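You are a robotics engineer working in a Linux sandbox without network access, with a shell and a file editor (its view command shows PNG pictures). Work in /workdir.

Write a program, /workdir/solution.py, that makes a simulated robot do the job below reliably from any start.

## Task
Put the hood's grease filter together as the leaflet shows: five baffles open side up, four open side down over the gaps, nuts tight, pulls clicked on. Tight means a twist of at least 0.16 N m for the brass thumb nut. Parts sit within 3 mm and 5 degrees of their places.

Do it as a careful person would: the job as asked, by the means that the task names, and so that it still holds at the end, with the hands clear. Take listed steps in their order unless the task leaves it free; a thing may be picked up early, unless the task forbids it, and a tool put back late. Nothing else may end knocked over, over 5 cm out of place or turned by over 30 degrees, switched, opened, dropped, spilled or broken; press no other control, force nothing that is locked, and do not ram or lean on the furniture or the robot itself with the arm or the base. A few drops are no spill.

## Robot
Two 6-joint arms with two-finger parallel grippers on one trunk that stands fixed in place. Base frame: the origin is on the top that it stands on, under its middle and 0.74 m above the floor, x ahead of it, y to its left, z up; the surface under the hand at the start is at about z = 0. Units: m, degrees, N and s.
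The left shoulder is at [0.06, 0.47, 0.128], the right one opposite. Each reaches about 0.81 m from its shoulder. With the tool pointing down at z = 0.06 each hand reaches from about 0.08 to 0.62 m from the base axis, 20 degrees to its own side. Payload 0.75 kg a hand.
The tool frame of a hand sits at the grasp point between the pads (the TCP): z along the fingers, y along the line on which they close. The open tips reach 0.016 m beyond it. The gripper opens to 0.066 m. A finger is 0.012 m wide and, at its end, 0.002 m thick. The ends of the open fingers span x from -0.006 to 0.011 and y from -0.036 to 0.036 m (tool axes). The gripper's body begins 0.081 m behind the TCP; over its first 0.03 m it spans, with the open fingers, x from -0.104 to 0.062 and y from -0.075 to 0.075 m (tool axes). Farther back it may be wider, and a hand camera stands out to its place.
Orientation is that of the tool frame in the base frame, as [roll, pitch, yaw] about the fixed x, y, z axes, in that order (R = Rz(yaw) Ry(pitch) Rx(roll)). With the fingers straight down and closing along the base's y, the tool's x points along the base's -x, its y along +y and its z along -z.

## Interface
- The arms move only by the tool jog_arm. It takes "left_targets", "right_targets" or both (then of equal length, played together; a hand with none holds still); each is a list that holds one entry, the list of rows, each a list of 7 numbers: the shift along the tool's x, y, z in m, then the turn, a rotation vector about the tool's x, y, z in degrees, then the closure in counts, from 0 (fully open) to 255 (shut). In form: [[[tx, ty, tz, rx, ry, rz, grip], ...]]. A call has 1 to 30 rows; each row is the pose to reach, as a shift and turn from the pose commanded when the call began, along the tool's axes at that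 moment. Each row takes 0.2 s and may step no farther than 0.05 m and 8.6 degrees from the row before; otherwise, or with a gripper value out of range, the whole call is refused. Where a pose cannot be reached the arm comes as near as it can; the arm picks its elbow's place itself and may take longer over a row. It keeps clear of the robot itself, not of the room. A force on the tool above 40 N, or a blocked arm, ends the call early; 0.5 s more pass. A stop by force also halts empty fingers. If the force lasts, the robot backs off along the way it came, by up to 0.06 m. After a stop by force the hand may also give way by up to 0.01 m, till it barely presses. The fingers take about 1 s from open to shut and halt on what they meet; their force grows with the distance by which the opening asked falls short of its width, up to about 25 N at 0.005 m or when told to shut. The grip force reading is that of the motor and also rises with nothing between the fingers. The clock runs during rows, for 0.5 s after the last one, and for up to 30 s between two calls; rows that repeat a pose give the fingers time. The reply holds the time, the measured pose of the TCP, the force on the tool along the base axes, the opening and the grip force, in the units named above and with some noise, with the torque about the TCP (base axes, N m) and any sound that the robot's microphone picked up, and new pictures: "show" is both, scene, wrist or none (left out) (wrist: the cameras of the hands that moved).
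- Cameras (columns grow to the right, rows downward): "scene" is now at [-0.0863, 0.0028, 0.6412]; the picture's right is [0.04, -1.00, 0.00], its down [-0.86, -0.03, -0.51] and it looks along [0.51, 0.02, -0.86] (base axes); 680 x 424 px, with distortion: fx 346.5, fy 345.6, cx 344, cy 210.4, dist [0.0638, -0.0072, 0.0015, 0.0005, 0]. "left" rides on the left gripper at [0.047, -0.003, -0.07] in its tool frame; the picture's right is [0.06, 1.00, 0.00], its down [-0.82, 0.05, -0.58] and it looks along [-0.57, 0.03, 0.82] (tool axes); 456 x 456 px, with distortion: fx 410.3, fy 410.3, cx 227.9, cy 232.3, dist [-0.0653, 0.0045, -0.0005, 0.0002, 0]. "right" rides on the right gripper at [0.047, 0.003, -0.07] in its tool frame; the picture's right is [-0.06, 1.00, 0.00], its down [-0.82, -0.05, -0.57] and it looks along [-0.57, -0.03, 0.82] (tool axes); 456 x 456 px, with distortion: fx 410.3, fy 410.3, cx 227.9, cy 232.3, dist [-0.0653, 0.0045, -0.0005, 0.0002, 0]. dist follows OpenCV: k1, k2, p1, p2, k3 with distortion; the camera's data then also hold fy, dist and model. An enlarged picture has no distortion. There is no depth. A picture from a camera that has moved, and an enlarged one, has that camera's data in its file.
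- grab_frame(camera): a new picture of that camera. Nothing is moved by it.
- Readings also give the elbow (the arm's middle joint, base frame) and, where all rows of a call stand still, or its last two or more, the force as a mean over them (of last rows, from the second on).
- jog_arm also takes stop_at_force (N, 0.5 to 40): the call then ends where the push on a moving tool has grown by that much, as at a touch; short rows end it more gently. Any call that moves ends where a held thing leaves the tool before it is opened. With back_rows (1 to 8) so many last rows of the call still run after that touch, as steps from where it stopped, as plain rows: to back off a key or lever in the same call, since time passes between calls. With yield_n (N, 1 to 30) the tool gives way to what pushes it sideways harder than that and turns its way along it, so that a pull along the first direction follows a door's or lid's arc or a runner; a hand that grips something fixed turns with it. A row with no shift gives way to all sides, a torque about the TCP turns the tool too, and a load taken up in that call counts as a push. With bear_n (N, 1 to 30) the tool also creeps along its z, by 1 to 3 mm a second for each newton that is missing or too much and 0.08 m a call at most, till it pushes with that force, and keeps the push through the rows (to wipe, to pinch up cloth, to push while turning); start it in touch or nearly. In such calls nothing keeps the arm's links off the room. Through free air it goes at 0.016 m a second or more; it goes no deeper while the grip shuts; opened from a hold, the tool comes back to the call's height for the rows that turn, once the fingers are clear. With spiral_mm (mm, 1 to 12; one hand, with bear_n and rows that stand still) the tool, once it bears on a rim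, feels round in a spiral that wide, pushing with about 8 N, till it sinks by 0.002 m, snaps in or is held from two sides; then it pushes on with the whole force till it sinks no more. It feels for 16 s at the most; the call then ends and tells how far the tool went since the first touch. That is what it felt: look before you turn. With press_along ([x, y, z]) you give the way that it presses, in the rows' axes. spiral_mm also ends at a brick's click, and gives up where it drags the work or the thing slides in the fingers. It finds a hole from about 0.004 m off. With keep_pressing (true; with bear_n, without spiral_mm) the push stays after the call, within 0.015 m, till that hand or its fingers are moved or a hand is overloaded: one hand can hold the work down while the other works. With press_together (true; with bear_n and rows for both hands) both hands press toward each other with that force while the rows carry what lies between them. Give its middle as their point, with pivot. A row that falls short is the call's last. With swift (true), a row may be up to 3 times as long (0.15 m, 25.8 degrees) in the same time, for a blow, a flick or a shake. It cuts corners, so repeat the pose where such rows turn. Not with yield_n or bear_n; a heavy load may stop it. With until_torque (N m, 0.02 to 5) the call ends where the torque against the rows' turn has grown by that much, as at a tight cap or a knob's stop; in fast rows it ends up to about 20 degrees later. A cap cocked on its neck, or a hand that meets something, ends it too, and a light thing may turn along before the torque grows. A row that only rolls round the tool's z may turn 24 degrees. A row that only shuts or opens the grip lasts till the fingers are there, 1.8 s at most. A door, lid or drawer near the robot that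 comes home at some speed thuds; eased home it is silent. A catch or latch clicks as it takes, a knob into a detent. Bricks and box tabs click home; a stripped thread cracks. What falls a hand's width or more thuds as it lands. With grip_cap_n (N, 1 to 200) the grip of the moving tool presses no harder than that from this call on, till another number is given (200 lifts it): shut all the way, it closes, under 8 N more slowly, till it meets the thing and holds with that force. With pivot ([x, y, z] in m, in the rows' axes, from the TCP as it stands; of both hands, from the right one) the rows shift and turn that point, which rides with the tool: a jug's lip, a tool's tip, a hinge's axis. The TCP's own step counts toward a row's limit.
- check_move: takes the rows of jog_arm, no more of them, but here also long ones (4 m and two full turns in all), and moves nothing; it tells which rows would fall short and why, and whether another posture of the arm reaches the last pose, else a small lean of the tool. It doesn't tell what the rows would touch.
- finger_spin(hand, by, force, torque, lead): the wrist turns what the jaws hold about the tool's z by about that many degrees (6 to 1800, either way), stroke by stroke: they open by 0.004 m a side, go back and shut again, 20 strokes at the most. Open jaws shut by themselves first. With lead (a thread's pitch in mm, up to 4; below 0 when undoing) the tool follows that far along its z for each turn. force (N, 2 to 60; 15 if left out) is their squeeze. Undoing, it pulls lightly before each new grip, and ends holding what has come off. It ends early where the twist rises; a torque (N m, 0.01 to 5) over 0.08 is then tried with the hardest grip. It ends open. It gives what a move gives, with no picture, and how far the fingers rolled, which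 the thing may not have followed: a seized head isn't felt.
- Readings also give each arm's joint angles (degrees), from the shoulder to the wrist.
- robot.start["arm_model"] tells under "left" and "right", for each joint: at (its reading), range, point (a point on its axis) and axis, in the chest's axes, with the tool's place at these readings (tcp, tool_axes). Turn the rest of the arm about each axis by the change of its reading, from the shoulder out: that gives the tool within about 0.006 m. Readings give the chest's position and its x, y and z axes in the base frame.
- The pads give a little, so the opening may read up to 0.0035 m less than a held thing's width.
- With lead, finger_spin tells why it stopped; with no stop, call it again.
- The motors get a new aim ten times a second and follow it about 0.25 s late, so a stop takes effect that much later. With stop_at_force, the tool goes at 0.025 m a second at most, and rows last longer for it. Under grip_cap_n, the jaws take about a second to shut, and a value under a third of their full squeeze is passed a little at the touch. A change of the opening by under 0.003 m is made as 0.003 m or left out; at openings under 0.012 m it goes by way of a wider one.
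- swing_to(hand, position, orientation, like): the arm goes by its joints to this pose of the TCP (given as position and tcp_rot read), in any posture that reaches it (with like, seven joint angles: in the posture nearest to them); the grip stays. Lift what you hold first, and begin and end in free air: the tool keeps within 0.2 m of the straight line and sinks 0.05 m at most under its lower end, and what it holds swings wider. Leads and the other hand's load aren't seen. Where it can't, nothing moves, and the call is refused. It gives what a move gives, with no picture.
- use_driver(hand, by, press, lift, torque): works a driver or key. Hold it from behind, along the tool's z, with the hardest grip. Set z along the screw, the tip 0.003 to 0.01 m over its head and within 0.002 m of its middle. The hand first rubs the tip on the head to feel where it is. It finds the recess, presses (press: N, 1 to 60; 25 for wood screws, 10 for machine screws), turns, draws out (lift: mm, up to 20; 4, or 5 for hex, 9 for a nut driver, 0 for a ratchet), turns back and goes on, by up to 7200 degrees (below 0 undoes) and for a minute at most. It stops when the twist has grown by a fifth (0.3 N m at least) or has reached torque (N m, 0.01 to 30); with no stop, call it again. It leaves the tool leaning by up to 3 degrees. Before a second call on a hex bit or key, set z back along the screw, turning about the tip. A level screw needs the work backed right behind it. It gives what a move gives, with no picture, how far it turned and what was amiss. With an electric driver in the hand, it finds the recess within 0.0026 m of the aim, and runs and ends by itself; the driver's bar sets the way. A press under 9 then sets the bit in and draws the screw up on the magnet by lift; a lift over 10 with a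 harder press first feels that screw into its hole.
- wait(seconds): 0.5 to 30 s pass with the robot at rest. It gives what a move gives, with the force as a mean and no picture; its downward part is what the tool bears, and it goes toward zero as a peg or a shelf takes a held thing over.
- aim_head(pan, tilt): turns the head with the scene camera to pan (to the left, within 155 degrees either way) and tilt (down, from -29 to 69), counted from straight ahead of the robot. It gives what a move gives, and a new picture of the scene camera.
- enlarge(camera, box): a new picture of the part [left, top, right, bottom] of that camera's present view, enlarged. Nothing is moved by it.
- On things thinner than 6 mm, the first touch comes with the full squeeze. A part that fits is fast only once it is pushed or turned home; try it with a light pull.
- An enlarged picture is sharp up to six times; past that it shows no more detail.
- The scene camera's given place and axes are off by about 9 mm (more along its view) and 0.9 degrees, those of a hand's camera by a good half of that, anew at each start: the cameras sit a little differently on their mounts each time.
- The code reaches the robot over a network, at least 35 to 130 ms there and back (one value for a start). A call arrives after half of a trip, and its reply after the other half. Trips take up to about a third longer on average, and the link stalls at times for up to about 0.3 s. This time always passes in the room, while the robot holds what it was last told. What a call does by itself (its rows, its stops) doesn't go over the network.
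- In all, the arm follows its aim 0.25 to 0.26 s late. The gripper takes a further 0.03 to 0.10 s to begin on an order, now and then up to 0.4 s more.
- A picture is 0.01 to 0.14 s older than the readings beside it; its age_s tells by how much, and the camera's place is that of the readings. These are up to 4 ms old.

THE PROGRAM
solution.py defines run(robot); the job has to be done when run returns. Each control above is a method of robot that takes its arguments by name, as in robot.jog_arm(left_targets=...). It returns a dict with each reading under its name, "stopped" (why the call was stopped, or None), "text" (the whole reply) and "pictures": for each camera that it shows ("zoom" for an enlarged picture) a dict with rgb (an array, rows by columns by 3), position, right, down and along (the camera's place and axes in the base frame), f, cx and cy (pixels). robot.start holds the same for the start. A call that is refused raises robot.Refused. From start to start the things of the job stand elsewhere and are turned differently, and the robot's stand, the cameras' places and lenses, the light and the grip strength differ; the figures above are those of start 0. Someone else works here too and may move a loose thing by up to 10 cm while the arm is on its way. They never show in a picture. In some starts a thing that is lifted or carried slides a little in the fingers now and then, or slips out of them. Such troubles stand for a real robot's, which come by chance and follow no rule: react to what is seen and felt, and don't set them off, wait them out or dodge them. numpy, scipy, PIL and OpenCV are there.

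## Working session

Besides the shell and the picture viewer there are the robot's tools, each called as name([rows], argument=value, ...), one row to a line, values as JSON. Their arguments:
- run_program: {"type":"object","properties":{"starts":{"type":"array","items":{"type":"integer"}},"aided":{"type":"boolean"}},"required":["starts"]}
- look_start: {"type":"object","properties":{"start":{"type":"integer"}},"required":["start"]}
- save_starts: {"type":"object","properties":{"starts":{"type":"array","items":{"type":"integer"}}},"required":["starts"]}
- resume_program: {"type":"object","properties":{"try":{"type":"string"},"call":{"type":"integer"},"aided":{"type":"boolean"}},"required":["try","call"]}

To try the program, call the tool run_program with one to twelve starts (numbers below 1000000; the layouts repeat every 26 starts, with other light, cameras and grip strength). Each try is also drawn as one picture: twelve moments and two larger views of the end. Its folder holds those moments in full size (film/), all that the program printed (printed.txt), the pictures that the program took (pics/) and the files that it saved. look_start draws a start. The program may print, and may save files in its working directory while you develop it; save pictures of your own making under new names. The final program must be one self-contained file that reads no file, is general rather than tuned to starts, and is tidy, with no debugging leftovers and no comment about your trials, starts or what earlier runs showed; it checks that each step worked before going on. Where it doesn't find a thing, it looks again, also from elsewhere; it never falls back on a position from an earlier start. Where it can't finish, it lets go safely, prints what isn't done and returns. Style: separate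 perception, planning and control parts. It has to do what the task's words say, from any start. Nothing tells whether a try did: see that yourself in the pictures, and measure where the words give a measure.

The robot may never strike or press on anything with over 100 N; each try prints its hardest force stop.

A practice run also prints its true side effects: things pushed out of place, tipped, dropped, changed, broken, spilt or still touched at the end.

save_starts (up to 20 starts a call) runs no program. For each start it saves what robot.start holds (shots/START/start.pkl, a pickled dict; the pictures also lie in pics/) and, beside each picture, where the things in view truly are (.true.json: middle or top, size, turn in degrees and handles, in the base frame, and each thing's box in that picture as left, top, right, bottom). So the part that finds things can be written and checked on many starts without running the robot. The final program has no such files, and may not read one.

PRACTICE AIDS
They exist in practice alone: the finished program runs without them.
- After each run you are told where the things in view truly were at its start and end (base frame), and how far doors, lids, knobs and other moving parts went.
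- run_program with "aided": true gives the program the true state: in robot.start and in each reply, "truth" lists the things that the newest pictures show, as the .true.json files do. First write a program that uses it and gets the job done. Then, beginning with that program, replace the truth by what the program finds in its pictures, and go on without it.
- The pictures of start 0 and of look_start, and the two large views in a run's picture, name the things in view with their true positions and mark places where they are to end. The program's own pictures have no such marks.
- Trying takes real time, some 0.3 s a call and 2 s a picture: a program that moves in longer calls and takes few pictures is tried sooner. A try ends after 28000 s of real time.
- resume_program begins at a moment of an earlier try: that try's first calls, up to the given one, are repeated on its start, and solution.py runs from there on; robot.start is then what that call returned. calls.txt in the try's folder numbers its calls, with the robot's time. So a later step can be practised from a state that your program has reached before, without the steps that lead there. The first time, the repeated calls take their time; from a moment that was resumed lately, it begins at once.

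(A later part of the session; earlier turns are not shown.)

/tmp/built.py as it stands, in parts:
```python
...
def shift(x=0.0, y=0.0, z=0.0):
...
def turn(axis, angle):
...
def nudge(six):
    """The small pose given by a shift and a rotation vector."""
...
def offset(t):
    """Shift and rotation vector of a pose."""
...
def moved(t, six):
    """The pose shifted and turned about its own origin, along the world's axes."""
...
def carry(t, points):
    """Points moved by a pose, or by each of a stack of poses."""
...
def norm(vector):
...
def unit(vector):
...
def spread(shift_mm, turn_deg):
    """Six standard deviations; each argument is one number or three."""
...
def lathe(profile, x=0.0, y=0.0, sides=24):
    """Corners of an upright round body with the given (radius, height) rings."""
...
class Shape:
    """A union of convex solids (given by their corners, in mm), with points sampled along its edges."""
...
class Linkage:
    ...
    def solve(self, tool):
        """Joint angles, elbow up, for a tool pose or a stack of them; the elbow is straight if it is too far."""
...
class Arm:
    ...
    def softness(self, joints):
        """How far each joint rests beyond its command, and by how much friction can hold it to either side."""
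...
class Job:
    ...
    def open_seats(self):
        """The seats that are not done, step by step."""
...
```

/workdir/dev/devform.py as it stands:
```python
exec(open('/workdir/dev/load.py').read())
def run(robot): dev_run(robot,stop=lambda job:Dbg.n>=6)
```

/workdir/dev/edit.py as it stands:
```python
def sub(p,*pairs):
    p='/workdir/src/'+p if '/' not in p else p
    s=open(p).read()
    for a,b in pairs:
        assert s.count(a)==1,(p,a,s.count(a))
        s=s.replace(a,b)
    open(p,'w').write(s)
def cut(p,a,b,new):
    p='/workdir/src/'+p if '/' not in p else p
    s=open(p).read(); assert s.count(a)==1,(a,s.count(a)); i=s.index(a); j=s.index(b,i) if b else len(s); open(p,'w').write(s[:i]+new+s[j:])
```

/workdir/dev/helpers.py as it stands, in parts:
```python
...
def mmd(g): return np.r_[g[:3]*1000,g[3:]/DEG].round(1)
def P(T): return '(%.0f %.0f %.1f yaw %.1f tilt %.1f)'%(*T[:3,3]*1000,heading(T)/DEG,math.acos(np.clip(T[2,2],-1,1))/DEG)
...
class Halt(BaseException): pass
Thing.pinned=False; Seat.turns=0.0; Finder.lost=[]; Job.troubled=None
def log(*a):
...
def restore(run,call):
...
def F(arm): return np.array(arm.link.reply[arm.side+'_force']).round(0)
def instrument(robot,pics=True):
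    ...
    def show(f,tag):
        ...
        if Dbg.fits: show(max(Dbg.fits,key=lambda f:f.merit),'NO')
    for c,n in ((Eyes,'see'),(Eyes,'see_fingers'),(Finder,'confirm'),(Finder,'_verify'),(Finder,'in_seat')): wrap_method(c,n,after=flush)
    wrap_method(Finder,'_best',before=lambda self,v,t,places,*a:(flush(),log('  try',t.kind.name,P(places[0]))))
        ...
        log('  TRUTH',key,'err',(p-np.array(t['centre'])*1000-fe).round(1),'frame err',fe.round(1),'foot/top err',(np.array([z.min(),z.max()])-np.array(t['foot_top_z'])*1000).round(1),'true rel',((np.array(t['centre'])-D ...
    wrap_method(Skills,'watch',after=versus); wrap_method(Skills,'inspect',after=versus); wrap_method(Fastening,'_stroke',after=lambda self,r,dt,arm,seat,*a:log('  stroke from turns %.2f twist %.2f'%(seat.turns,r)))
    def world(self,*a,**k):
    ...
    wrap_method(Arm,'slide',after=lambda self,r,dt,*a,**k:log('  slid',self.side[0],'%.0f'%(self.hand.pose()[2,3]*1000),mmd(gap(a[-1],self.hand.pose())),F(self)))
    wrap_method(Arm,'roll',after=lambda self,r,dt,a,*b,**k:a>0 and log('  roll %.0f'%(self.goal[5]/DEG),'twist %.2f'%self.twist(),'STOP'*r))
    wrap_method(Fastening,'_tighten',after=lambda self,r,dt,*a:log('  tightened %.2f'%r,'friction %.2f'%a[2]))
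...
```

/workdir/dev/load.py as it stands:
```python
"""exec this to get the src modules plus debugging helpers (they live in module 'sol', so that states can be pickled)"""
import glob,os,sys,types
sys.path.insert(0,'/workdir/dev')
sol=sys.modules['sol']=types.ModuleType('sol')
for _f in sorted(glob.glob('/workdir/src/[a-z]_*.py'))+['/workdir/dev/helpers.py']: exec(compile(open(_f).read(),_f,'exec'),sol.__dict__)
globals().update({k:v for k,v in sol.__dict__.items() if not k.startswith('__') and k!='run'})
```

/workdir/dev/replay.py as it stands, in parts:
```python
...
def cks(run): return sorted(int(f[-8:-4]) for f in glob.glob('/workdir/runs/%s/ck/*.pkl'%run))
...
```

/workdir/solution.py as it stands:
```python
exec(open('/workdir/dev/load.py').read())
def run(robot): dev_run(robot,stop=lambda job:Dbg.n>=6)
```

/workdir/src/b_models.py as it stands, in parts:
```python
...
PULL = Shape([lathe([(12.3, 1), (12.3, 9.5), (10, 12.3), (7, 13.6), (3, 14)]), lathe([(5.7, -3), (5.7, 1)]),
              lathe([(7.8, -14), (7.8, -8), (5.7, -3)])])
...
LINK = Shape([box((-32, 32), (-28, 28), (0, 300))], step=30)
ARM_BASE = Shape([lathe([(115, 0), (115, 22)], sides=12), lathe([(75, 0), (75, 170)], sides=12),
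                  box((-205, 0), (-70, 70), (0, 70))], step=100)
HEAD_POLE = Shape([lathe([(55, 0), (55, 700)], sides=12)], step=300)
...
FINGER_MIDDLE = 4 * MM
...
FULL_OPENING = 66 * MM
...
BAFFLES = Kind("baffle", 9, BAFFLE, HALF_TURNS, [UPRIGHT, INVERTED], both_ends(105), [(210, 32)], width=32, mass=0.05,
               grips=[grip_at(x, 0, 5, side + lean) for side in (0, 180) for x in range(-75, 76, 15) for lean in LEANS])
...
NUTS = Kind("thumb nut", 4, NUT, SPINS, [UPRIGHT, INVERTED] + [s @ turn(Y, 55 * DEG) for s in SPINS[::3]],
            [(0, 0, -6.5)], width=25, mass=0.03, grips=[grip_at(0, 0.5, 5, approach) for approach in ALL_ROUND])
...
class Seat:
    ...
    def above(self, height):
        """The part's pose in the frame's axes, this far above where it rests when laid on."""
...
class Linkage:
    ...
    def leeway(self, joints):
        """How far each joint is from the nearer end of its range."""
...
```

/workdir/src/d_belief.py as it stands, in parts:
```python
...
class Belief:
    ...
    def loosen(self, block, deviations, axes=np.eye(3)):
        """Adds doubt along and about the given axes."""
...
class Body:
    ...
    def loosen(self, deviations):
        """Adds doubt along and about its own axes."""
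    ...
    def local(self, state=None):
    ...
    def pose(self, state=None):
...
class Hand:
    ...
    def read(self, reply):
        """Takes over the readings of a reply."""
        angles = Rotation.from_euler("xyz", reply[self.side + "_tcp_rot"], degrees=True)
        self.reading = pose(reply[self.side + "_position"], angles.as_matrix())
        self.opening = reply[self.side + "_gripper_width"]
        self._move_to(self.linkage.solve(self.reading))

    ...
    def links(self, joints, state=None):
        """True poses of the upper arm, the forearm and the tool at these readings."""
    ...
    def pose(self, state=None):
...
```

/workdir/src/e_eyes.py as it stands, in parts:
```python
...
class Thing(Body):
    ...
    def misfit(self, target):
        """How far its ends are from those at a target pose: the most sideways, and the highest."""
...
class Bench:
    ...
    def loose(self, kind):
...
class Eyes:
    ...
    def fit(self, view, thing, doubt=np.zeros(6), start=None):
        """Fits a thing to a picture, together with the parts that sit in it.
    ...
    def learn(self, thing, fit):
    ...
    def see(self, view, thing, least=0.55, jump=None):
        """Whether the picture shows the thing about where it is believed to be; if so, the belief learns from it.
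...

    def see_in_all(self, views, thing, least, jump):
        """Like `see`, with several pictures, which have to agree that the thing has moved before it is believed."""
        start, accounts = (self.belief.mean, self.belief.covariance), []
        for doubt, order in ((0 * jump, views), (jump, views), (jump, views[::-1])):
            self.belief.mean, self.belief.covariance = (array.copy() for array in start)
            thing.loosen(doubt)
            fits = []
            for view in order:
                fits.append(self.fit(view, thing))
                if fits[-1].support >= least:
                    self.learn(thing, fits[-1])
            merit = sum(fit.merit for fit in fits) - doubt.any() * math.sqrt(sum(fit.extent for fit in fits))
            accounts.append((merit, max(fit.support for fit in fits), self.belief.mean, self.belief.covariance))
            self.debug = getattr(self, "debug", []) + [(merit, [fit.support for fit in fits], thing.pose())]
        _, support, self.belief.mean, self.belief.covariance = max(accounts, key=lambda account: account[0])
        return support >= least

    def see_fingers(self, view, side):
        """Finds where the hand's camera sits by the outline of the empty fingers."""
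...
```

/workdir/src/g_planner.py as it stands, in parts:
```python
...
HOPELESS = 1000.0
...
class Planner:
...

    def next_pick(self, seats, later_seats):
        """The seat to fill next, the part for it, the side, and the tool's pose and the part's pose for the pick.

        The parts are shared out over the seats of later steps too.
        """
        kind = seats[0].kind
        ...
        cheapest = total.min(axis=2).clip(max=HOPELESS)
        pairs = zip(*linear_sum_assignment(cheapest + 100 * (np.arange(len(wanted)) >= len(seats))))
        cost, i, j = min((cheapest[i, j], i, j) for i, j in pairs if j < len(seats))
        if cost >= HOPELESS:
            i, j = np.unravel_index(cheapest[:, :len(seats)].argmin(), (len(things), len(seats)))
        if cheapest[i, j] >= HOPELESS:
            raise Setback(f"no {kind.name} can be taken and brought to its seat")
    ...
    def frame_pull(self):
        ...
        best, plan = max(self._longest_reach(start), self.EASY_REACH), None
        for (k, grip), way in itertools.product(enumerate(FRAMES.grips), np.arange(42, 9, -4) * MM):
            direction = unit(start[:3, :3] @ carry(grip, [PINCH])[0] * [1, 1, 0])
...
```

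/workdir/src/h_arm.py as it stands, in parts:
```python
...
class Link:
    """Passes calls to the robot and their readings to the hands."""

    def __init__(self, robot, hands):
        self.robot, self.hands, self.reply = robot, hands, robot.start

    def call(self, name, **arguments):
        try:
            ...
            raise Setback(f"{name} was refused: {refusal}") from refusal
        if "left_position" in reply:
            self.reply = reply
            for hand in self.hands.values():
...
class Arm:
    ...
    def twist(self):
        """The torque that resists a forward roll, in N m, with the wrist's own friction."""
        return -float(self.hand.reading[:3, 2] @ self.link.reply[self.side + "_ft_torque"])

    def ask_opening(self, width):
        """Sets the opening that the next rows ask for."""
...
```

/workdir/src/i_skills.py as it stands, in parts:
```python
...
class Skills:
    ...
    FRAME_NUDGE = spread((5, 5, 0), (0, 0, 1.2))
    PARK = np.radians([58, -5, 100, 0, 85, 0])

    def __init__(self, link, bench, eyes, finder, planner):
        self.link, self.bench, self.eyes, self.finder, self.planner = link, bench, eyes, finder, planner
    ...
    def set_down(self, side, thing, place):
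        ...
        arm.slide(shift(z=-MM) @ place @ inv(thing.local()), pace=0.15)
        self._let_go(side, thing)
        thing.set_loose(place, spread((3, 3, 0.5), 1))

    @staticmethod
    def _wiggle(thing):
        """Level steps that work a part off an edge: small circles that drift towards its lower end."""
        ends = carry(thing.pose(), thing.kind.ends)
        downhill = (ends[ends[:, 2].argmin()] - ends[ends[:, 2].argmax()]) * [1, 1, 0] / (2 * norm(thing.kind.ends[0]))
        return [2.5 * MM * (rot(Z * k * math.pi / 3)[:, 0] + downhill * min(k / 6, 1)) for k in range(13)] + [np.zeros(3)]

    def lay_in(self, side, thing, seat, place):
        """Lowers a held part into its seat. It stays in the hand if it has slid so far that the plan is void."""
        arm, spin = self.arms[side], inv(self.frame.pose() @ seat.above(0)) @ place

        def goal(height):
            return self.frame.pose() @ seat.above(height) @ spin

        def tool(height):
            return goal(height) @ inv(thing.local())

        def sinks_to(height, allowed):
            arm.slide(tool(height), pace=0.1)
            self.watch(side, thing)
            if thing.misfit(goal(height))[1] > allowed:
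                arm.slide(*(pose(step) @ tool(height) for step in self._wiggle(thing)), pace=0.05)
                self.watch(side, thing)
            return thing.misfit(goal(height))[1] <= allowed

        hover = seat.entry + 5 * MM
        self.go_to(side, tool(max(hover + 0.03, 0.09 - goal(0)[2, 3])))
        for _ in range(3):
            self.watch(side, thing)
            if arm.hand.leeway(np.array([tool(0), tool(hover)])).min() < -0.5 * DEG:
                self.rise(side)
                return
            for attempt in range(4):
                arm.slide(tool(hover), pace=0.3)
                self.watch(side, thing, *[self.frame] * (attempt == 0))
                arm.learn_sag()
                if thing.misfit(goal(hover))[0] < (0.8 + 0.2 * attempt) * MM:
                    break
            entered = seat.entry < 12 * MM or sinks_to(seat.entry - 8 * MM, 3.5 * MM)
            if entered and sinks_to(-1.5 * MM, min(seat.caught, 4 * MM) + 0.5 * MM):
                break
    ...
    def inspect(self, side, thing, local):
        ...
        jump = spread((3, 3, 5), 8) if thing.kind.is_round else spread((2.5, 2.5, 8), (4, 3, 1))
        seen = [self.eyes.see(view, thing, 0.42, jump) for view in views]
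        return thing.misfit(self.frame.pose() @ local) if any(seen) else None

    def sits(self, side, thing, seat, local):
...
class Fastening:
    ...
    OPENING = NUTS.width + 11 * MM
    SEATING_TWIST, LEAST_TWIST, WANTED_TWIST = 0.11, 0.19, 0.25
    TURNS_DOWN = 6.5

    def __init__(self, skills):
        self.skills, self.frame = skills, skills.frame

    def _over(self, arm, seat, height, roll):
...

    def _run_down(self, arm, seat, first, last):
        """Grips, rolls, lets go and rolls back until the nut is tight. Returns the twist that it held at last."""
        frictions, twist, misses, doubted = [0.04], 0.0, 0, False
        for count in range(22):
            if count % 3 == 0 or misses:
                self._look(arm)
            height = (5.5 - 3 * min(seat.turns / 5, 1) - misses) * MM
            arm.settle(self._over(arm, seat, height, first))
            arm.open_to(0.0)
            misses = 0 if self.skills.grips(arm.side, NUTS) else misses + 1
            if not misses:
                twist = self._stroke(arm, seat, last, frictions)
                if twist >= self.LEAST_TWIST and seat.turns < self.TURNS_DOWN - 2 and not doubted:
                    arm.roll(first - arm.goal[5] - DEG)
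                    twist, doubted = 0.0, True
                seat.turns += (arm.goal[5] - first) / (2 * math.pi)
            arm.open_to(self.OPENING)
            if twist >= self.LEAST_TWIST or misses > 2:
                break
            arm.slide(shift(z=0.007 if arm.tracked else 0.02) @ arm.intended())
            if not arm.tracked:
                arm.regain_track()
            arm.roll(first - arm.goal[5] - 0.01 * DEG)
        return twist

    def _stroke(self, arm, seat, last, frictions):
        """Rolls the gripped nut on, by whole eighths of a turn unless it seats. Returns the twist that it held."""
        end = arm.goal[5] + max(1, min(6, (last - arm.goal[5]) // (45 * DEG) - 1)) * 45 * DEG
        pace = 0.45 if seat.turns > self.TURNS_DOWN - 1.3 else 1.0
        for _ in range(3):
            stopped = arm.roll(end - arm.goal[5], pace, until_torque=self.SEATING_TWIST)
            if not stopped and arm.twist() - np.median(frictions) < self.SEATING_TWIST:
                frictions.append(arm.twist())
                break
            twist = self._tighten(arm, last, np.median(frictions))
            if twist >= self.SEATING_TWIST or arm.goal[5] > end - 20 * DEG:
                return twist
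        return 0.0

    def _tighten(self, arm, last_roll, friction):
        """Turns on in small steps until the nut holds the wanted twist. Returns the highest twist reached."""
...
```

```bash
cd /workdir; cat > /tmp/x.py <<'EOF'
from edit import *
cut('e_eyes.py','    def see_in_all(','    def see_fingers(','''    def see_in_all(self, views, thing, least, jump):
        """Like `see` with several pictures, which have to show together that the thing has moved."""
        start, accounts = (self.belief.mean, self.belief.covariance), []
        for doubt, order in ((0 * jump, views), (jump, views), (jump, views[::-1])):
            self.belief.mean, self.belief.covariance = (array.copy() for array in start)
            thing.loosen(doubt)
            fits = []
            for view in order:
                fits.append(self.fit(view, thing))
                if fits[-1].support >= least:
                    self.learn(thing, fits[-1])
            merit = sum(fit.merit for fit in fits) - 0.8 * doubt.any() * math.sqrt(sum(fit.extent for fit in fits))
            accounts.append((merit, max(fit.support for fit in fits), self.belief.mean, self.belief.covariance))
        _, support, self.belief.mean, self.belief.covariance = max(accounts, key=lambda account: account[0])
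        return support >= least

''')
sub('i_skills.py',('''        seen = [self.eyes.see(view, thing, 0.42, jump) for view in views]
        return thing.misfit(self.frame.pose() @ local) if any(seen) else None
''','''        return thing.misfit(self.frame.pose() @ local) if self.eyes.see_in_all(views, thing, 0.42, jump) else None
'''))
cut('i_skills.py','''    @staticmethod
    def _wiggle(''','        self._let_go(side, thing)\n        if not self.sits','''    @staticmethod
    def _downhill(thing):
        """The level direction towards the lower end of a part whose other end has been held up; else nothing."""
        ends = carry(thing.pose(), thing.kind.ends)
        slope = ends[ends[:, 2].argmin()] - ends[ends[:, 2].argmax()]
        return unit(slope * [1, 1, 0]) if slope[2] < -3 * MM else np.zeros(3)

    def lay_in(self, side, thing, seat, place):
        """Lowers a held part into its seat. It stays in the hand if it has slid so far that the plan is void."""
        arm, spin, aside = self.arms[side], inv(self.frame.pose() @ seat.above(0)) @ place, np.zeros(3)

        def goal(height):
            return pose(aside) @ self.frame.pose() @ seat.above(height) @ spin

        def tool(height):
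            return goal(height) @ inv(thing.local())

        def sinks_to(height, allowed):
            arm.slide(tool(height), pace=0.1)
            self.watch(side, thing)
            if thing.misfit(goal(height))[1] > allowed and not self._downhill(thing).any():
                arm.slide(*(step @ tool(height) for step in self.WIGGLE), pace=0.05)
                self.watch(side, thing)
            return thing.misfit(goal(height))[1] <= allowed

        hover = seat.entry + 5 * MM
        self.go_to(side, tool(max(hover + 0.03, 0.09 - goal(0)[2, 3])))
        for correction in (1.6 * MM, 1.2 * MM, 0.9 * MM, 0.0):
            self.watch(side, thing)
            if arm.hand.leeway(np.array([tool(0), tool(hover)])).min() < -0.5 * DEG:
                self.rise(side)
                return
            for attempt in range(4):
                arm.slide(tool(hover), pace=0.3)
                self.watch(side, thing, *[self.frame] * (attempt == 0))
                arm.learn_sag()
                if thing.misfit(goal(hover))[0] < (0.8 + 0.2 * attempt) * MM:
                    break
            entered = seat.entry < 12 * MM or sinks_to(seat.entry - 8 * MM, 3.5 * MM)
            if entered and sinks_to(-1.5 * MM, min(seat.caught, 4 * MM) + 0.5 * MM):
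                break
            aside += correction * self._downhill(thing) * (thing.kind is BAFFLES)
            arm.slide(shift(z=hover + 2 * MM) @ arm.intended())
        else:
            raise Setback(f"the {seat.name} doesn't go into its seat")
''')
sub('i_skills.py',('''    PARK = np.radians([58, -5, 100, 0, 85, 0])
''','''    PARK = np.radians([58, -5, 100, 0, 85, 0])
    WIGGLE = [pose(2.5 * MM * rot(Z * k * math.pi / 3)[:, 0]) for k in range(13)] + [np.eye(4)]
'''))
cut('i_skills.py','    def _run_down(',None,'''    def _run_down(self, arm, seat, first, last):
        """Grips, rolls, lets go and rolls back until the nut is tight. Returns the twist that it held at last."""
        frictions, twist, misses, seated, doubted = [0.04], 0.0, 0, False, False
        for count in range(24):
            if count % 3 == 0 or misses or seated:
                self._look(arm)
            height = max(self.TURNS_DOWN - seat.turns - 1, -0.5 if seated else 2) - min(misses, 2)
            start = first + (arm.goal[5] - first + DEG) % self.FLAT - DEG
            arm.settle(self._over(arm, seat, height * MM, start))
            arm.open_to(0.0)
            if not self.skills.grips(arm.side, NUTS):
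                misses += 1
            elif not seated:
                seated, misses = self._stroke(arm, seat, last, frictions), 0
            else:
                twist = self._tighten(arm, last, np.median(frictions))
                seated, misses = twist >= self.SEATING_TWIST, misses + (not arm.tracked)
                if twist >= self.LEAST_TWIST and seat.turns < self.TURNS_DOWN - 2 and not doubted:
                    arm.roll(first - arm.goal[5] - DEG)
                    twist, seated, doubted = 0.0, False, True
            seat.turns += (arm.goal[5] - start) / (2 * math.pi)
            arm.open_to(self.OPENING)
            if twist >= self.LEAST_TWIST or misses > 2:
                break
            arm.slide(shift(z=0.007 if arm.tracked else 0.02) @ arm.intended())
            if not arm.tracked:
                arm.regain_track()
            arm.roll(-((arm.goal[5] - first + DEG) // self.FLAT) * self.FLAT - 0.01 * DEG)
        return twist

    def _stroke(self, arm, seat, last, frictions):
        """Rolls the gripped nut on by a whole number of its flats. Returns whether it has met its seat."""
        angle = np.clip((last - arm.goal[5]) // self.FLAT - 1, 1, 6) * self.FLAT
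        pace = 0.45 if seat.turns > self.TURNS_DOWN - 1.3 else 1.0
        if arm.roll(angle, pace, until_torque=self.SEATING_TWIST):
            return True
        if arm.twist() - np.median(frictions) >= self.SEATING_TWIST:
            return True
        frictions.append(arm.twist())
        return False

    def _tighten(self, arm, last, friction):
        """Turns on in small steps until the nut holds the wanted twist. Returns the highest twist reached."""
        highest = 0.0
        for count in range(14):
            if arm.goal[5] > last - 2 * DEG or highest >= self.WANTED_TWIST:
                break
            if count >= 7 and highest < self.SEATING_TWIST:
                break
            step = np.clip((self.WANTED_TWIST - highest) * 50, 3, 8) * DEG
            if arm.roll(step):
                return highest
            highest = max(highest, arm.twist() - friction)
        arm.roll(-3 * DEG)
        return highest

    def press(self, seat):
        """Pushes a pull down with the fingertips until it is heard to snap on."""
        pull, skills = seat.thing, self.skills
        top = PULL.corners[:, 2].max()
        side, rolls = skills.planner.upright_hand(pull.pose()[:3, 3] + (top + 4 * MM) * Z, 0.0, [pull])
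        arm = skills.arms[side]
        roll = np.clip(arm.goal[5], *rolls)

        def tool(height):
            return self._over(arm, seat, top + height, roll) @ shift(-FINGER_MIDDLE)

        if skills.link.snaps == self.snaps:
            arm.ask_opening(4 * MM)
            skills.go_to(side, tool(0.04))
            self._look(arm)
            arm.slide(tool(0.014))
            for _ in range(3):
                self._look(arm)
                arm.settle(tool(0.006))
                self._push(arm, tool(-MM))
                arm.slide(tool(0.014))
                if skills.link.snaps > self.snaps:
                    break
            arm.ask_opening(FULL_OPENING)
            skills.rise(side)
        seat.done, self.snaps = skills.link.snaps > self.snaps, skills.link.snaps
        if seat.done:
            pull.put(self.frame, seat.place, spread(0.5, 0.3))
            return
        if not skills.sits(side, pull, seat, seat.place):
            seat.thing = None
        raise Setback("the pull didn't snap on")

    def _push(self, arm, tool):
        """Bears straight down at a pose, harder and harder, until something snaps."""
        try:
            for newtons in self.PUSHES:
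                arm.load = -newtons / 9.81
                arm.slide(tool, pace=0.1)
                if self.skills.link.snaps > self.snaps or arm.push() > self.HARDEST_PUSH:
                    break
        finally:
            arm.load = 0.0
''')
sub('i_skills.py',('''    SEATING_TWIST, LEAST_TWIST, WANTED_TWIST = 0.11, 0.19, 0.25
    TURNS_DOWN = 6.5

    def __init__(self, skills):
        self.skills, self.frame = skills, skills.frame
''','''    SEATING_TWIST, LEAST_TWIST, WANTED_TWIST = 0.11, 0.21, 0.26
    TURNS_DOWN, FLAT = 6.5, 45 * DEG
    PUSHES, HARDEST_PUSH = (0, 8, 13, 17, 21, 25), 26

    def __init__(self, skills):
        self.skills, self.frame = skills, skills.frame
        self.snaps = 0
'''))
sub('h_arm.py',('''        self.robot, self.hands, self.reply = robot, hands, robot.start
''','''        self.robot, self.hands, self.reply = robot, hands, robot.start
        self.snaps = 0
'''),('''        if "left_position" in reply:
''','''        self.snaps += any(line.startswith("heard") and ("snap" in line or "click" in line)
                          for line in reply["text"].splitlines())
        if "left_position" in reply:
'''),('''    """Passes calls to the robot and their readings to the hands."""''','''    """Passes calls to the robot and their readings to the hands, and counts the snaps that are heard."""'''),
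('''    def ask_opening(''','''    def push(self):
        """The force with which the tool bears down, in N, with the joints' friction."""
        return self.link.reply[self.side + "_force"][2]

    def ask_opening('''))
sub('b_models.py',('''ARM_BASE = Shape([lathe([(115, 0), (115, 22)], sides=12), lathe([(75, 0), (75, 170)], sides=12),
                  box((-205, 0), (-70, 70), (0, 70))], step=100)''','''ARM_BASE = Shape([np.vstack([box((-103, 103), (-43, 43), (0, 12)), box((-43, 43), (-103, 103), (0, 12))]),
                  lathe([(70, 0), (70, 170)], sides=12), box((-205, 0), (-70, 70), (0, 70))], step=100)'''))
sub('g_planner.py',('np.arange(42, 9, -4)','np.arange(40, 9, -5)'),
('''        pairs = zip(*linear_sum_assignment(cheapest + 100 * (np.arange(len(wanted)) >= len(seats))))
        cost, i, j = min((cheapest[i, j], i, j) for i, j in pairs if j < len(seats))
        if cost >= HOPELESS:
            i, j = np.unravel_index(cheapest[:, :len(seats)].argmin(), (len(things), len(seats)))
''','''        rank = cheapest + 100
        rank[linear_sum_assignment(cheapest + 100 * (np.arange(len(wanted)) >= len(seats)))] -= 100
        rank[list(map(self._on_frame, things))] -= 200
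        i, j = np.unravel_index(rank[:, :len(seats)].argmin(), (len(things), len(seats)))
'''),('''        The parts are shared out over the seats of later steps too.
''','''        The parts are shared out over the seats of later steps too. One that lies loose on the frame goes first.
'''),('''    def next_pick(''','''    def _on_frame(self, thing):
        points = carry(inv(self.bench.frame.pose()) @ thing.pose(), thing.shape.corners)
        return bool((np.abs(points[:, :2]) < 0.125).all(axis=1).any())

    def next_pick('''))
sub('/workdir/dev/helpers.py',("log('  stroke from turns %.2f twist %.2f'%(seat.turns,r))","log('  stroke from turns %.2f'%seat.turns,'seated'*int(r))"),
("log('  roll %.0f'%(self.goal[5]/DEG),'twist %.2f'%self.twist(),'STOP'*r)","log('  roll %.0f'%(self.goal[5]/DEG),'twist %.2f'%self.twist(),'z %.1f'%(self.hand.pose()[2,3]*1000),'w %.1f'%(self.hand.opening*1000),F(self),'STOP'*r)"),
("Job.troubled=None","Job.troubled=None; Link.snaps=0; Fastening.snaps=0"),
("((Eyes,'see'),","((Eyes,'see'),(Eyes,'see_in_all'),"))
EOF
cd dev; PYTHONPATH=. python3 /tmp/x.py; grep -m3 -B1 -A1 "heard" ../runs/033_start54/log.txt | cut -c1-150
cat > /tmp/t23.py <<'EOF'
exec(open('/workdir/dev/load.py').read()); exec(open('/workdir/dev/replay.py').read())
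job=restore('033_start69',728); b=job.bench
for t in b.loose(NUTS): print(P(t.pose()),t.setbacks)
seats,*later=job.open_seats()
try:
    r=job.planner.next_pick(seats,sum(later,[])); print(r[0].name,r[2],P(r[4]),mmd(offset(inv(r[4])@r[3]@turn(Y,math.pi))))
except Setback as e: print(e)
EOF
python3 /tmp/t23.py
```

```text
[839 1283s]   slid r 75 [ 1.   1.2  6.5  0.6 -0.3  0.1] [ 0.  0. 14.]
[840 1284s] TEXT jog_arm ['heard: snap']
[840 1284s]   slid r 75 [ 0.8  0.8  8.7  0.6 -0.3  0.1] [-1. -2. 17.]
--
[890 1351s]   slid l 74 [ 1.4 -0.7  5.  -0.3 -0.4 -0.1] [-1.  2. 15.]
[891 1352s] TEXT jog_arm ['heard: snap']
[891 1352s]   slid l 73 [ 1.3 -0.5  7.2 -0.3 -0.4 -0.2] [-6.  7. 20.]
(85 -351 6.5 yaw -0.0 tilt 179.3) 4
thumb nut right (85 -351 6.5 yaw -90.0 tilt 179.3) [  -5.7   -1.5  -11.8    0.7 -172.2   10.5]
```

```bash
cd /workdir; cat > /tmp/x.py <<'EOF'
from edit import *
sub('i_skills.py',('''            start = first + (arm.goal[5] - first + DEG) % self.FLAT - DEG
''','''            start = arm.goal[5]
'''),('''-((arm.goal[5] - first + DEG) // self.FLAT) * self.FLAT - 0.01 * DEG)''','''-((arm.goal[5] - first + 3 * DEG) // self.FLAT) * self.FLAT - 0.01 * DEG)'''))
EOF
cd dev; PYTHONPATH=. python3 /tmp/x.py
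cat > /workdir/dev/mock.py <<'EOF'
"""a crude stand-in for the robot: logic test of the fastening"""
exec(open('/workdir/dev/load.py').read()); exec(open('/workdir/dev/replay.py').read())
class Fake:
    class Refused(Exception): pass
    def __init__(s,job):
        s.job=job; s.r=dict(job.eyes.link.reply); s.aim={k:a.aim for k,a in job.skills.arms.items()}; s.nut=0.0; s.g=0; s.n=0; s.tw=0; s.pull=False
    def reply(s,side,stopped=None,text=''):
        a=s.job.skills.arms[side]; L=a.hand.linkage; q=L.solve(s.aim[side]); ld=a.load; a.load=0; q=q+a.softness(q)[0]; a.load=ld; T=L.tool(q); s.n+=1
        z=a.hand.links(q)[2][2,3]; f=0
        if s.pull and z<0.074:
            f=(0.074-z)*1000; text='heard: snap' if f>17 else ''; print('  push %.1f'%f)
        s.r.update({side+'_position':T[:3,3].tolist(),side+'_tcp_rot':Rotation.from_matrix(T[:3,:3]).as_euler('xyz',degrees=True).tolist(),side+'_gripper_width':max(0.066*(1-s.g/255),0.0232*(not s.pull)),side+'_ft_torque':(-T[:3,2]*s.tw).tolist(),side+'_force':[0,0,f],'stopped':stopped,'text':text})
        return dict(s.r)
    def swing_to(s,hand,position,orientation,like):
        s.aim[hand]=pose(position,Rotation.from_euler('xyz',orientation,degrees=True).as_matrix()); return s.reply(hand)
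    def jog_arm(s,until_torque=None,**k):
        (key,rows),=k.items(); side=key.split('_')[0]; a0=s.aim[side]; prev=np.zeros(7); s.tw=0.03
        for r in rows[0]:
            r=np.array(r); assert norm(r[:3]-prev[:3])<0.05
            if s.g==255 and not s.pull:
                s.nut+=r[5]-prev[5]; s.tw=0.03+max(0,s.nut-6.03*360)*0.015
            s.g=r[6]; s.aim[side]=a0@nudge(np.r_[r[:3],r[3:6]*DEG]); prev=r
            if until_torque and s.tw>until_torque: s.nut=6.03*360+5; return s.reply(side,'torque')
        return s.reply(side)
job=restore('033_start54',[c for c in cks('033_start54') if c<440][-1]); print([len(s) for s in job.open_seats()])
fake=job.eyes.link.robot=Fake(job); Fastening._look=lambda s,a:None; Skills.inspect=lambda *a:(0,0)
r0=Arm.roll
def roll(s,a,*b,**k):
    r=r0(s,a,*b,**k); print('roll %.0f -> %.0f tw %.2f z %.0f'%(a/DEG,s.goal[5]/DEG,s.twist(),s.hand.pose()[2,3]*1000),r,end='; '); return r
Arm.roll=roll
seat=next(s for s in job.steps[3] if s.thing); job.fastening.screw(seat); print('\n',seat.done,seat.turns,fake.n)
seat=job.steps[4][0]; seat.thing=job.bench.loose(PULLS)[0]; seat.thing.put(job.bench.frame,seat.above(0),spread(0,0)); fake.pull=True
job.fastening.press(seat); print(seat.done,fake.n)
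EOF
python3 mock.py
```

```text
[4, 2]
roll 270 -> 102 tw 0.03 z 75 False; roll -270 -> -168 tw 0.03 z 85 False; roll 270 -> 102 tw 0.03 z 75 False; roll -270 -> -168 tw 0.03 z 85 False; roll 270 -> 102 tw 0.03 z 74 False; roll -270 -> -168 tw 0.03 z 84 False; roll 270 -> 102 tw 0.03 z 73 False; roll -270 -> -168 tw 0.03 z 83 False; roll 270 -> 102 tw 0.03 z 72 False; roll -270 -> -168 tw 0.03 z 82 False; roll 270 -> 102 tw 0.03 z 72 False; roll -270 -> -168 tw 0.03 z 82 False; roll 270 -> 102 tw 0.03 z 72 False; roll -270 -> -168 tw 0.03 z 82 False; roll 270 -> 102 tw 0.03 z 72 False; roll -270 -> -168 tw 0.03 z 82 False; roll 270 -> -148 tw 0.17 z 72 True; roll -0 -> -148 tw 0.03 z 95 False; roll 8 -> -140 tw 0.23 z 69 False; roll 3 -> -137 tw 0.27 z 69 False; roll 3 -> -134 tw 0.32 z 69 False; roll -3 -> -137 tw 0.27 z 69 False; 
 True 6.086935376365302 99
  push 1.8
  push 1.8
  push 8.8
  push 7.0
  push 10.7
  push 13.6
  push 16.4
  push 19.3
True 113
```

```bash
cd /workdir; sed -i 's/Dbg.n>=6/Dbg.n>=12/' dev/devform.py; cp dev/devform.py solution.py; cat solution.py; rm -rf src_034; cp -r src src_034; df -h /workdir | tail -1; du -sh runs
```

```text
exec(open('/workdir/dev/load.py').read())
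def run(robot): dev_run(robot,stop=lambda job:Dbg.n>=12)
/dev/vda        252G  4.4G   77G   6% /
2.8G	runs
```

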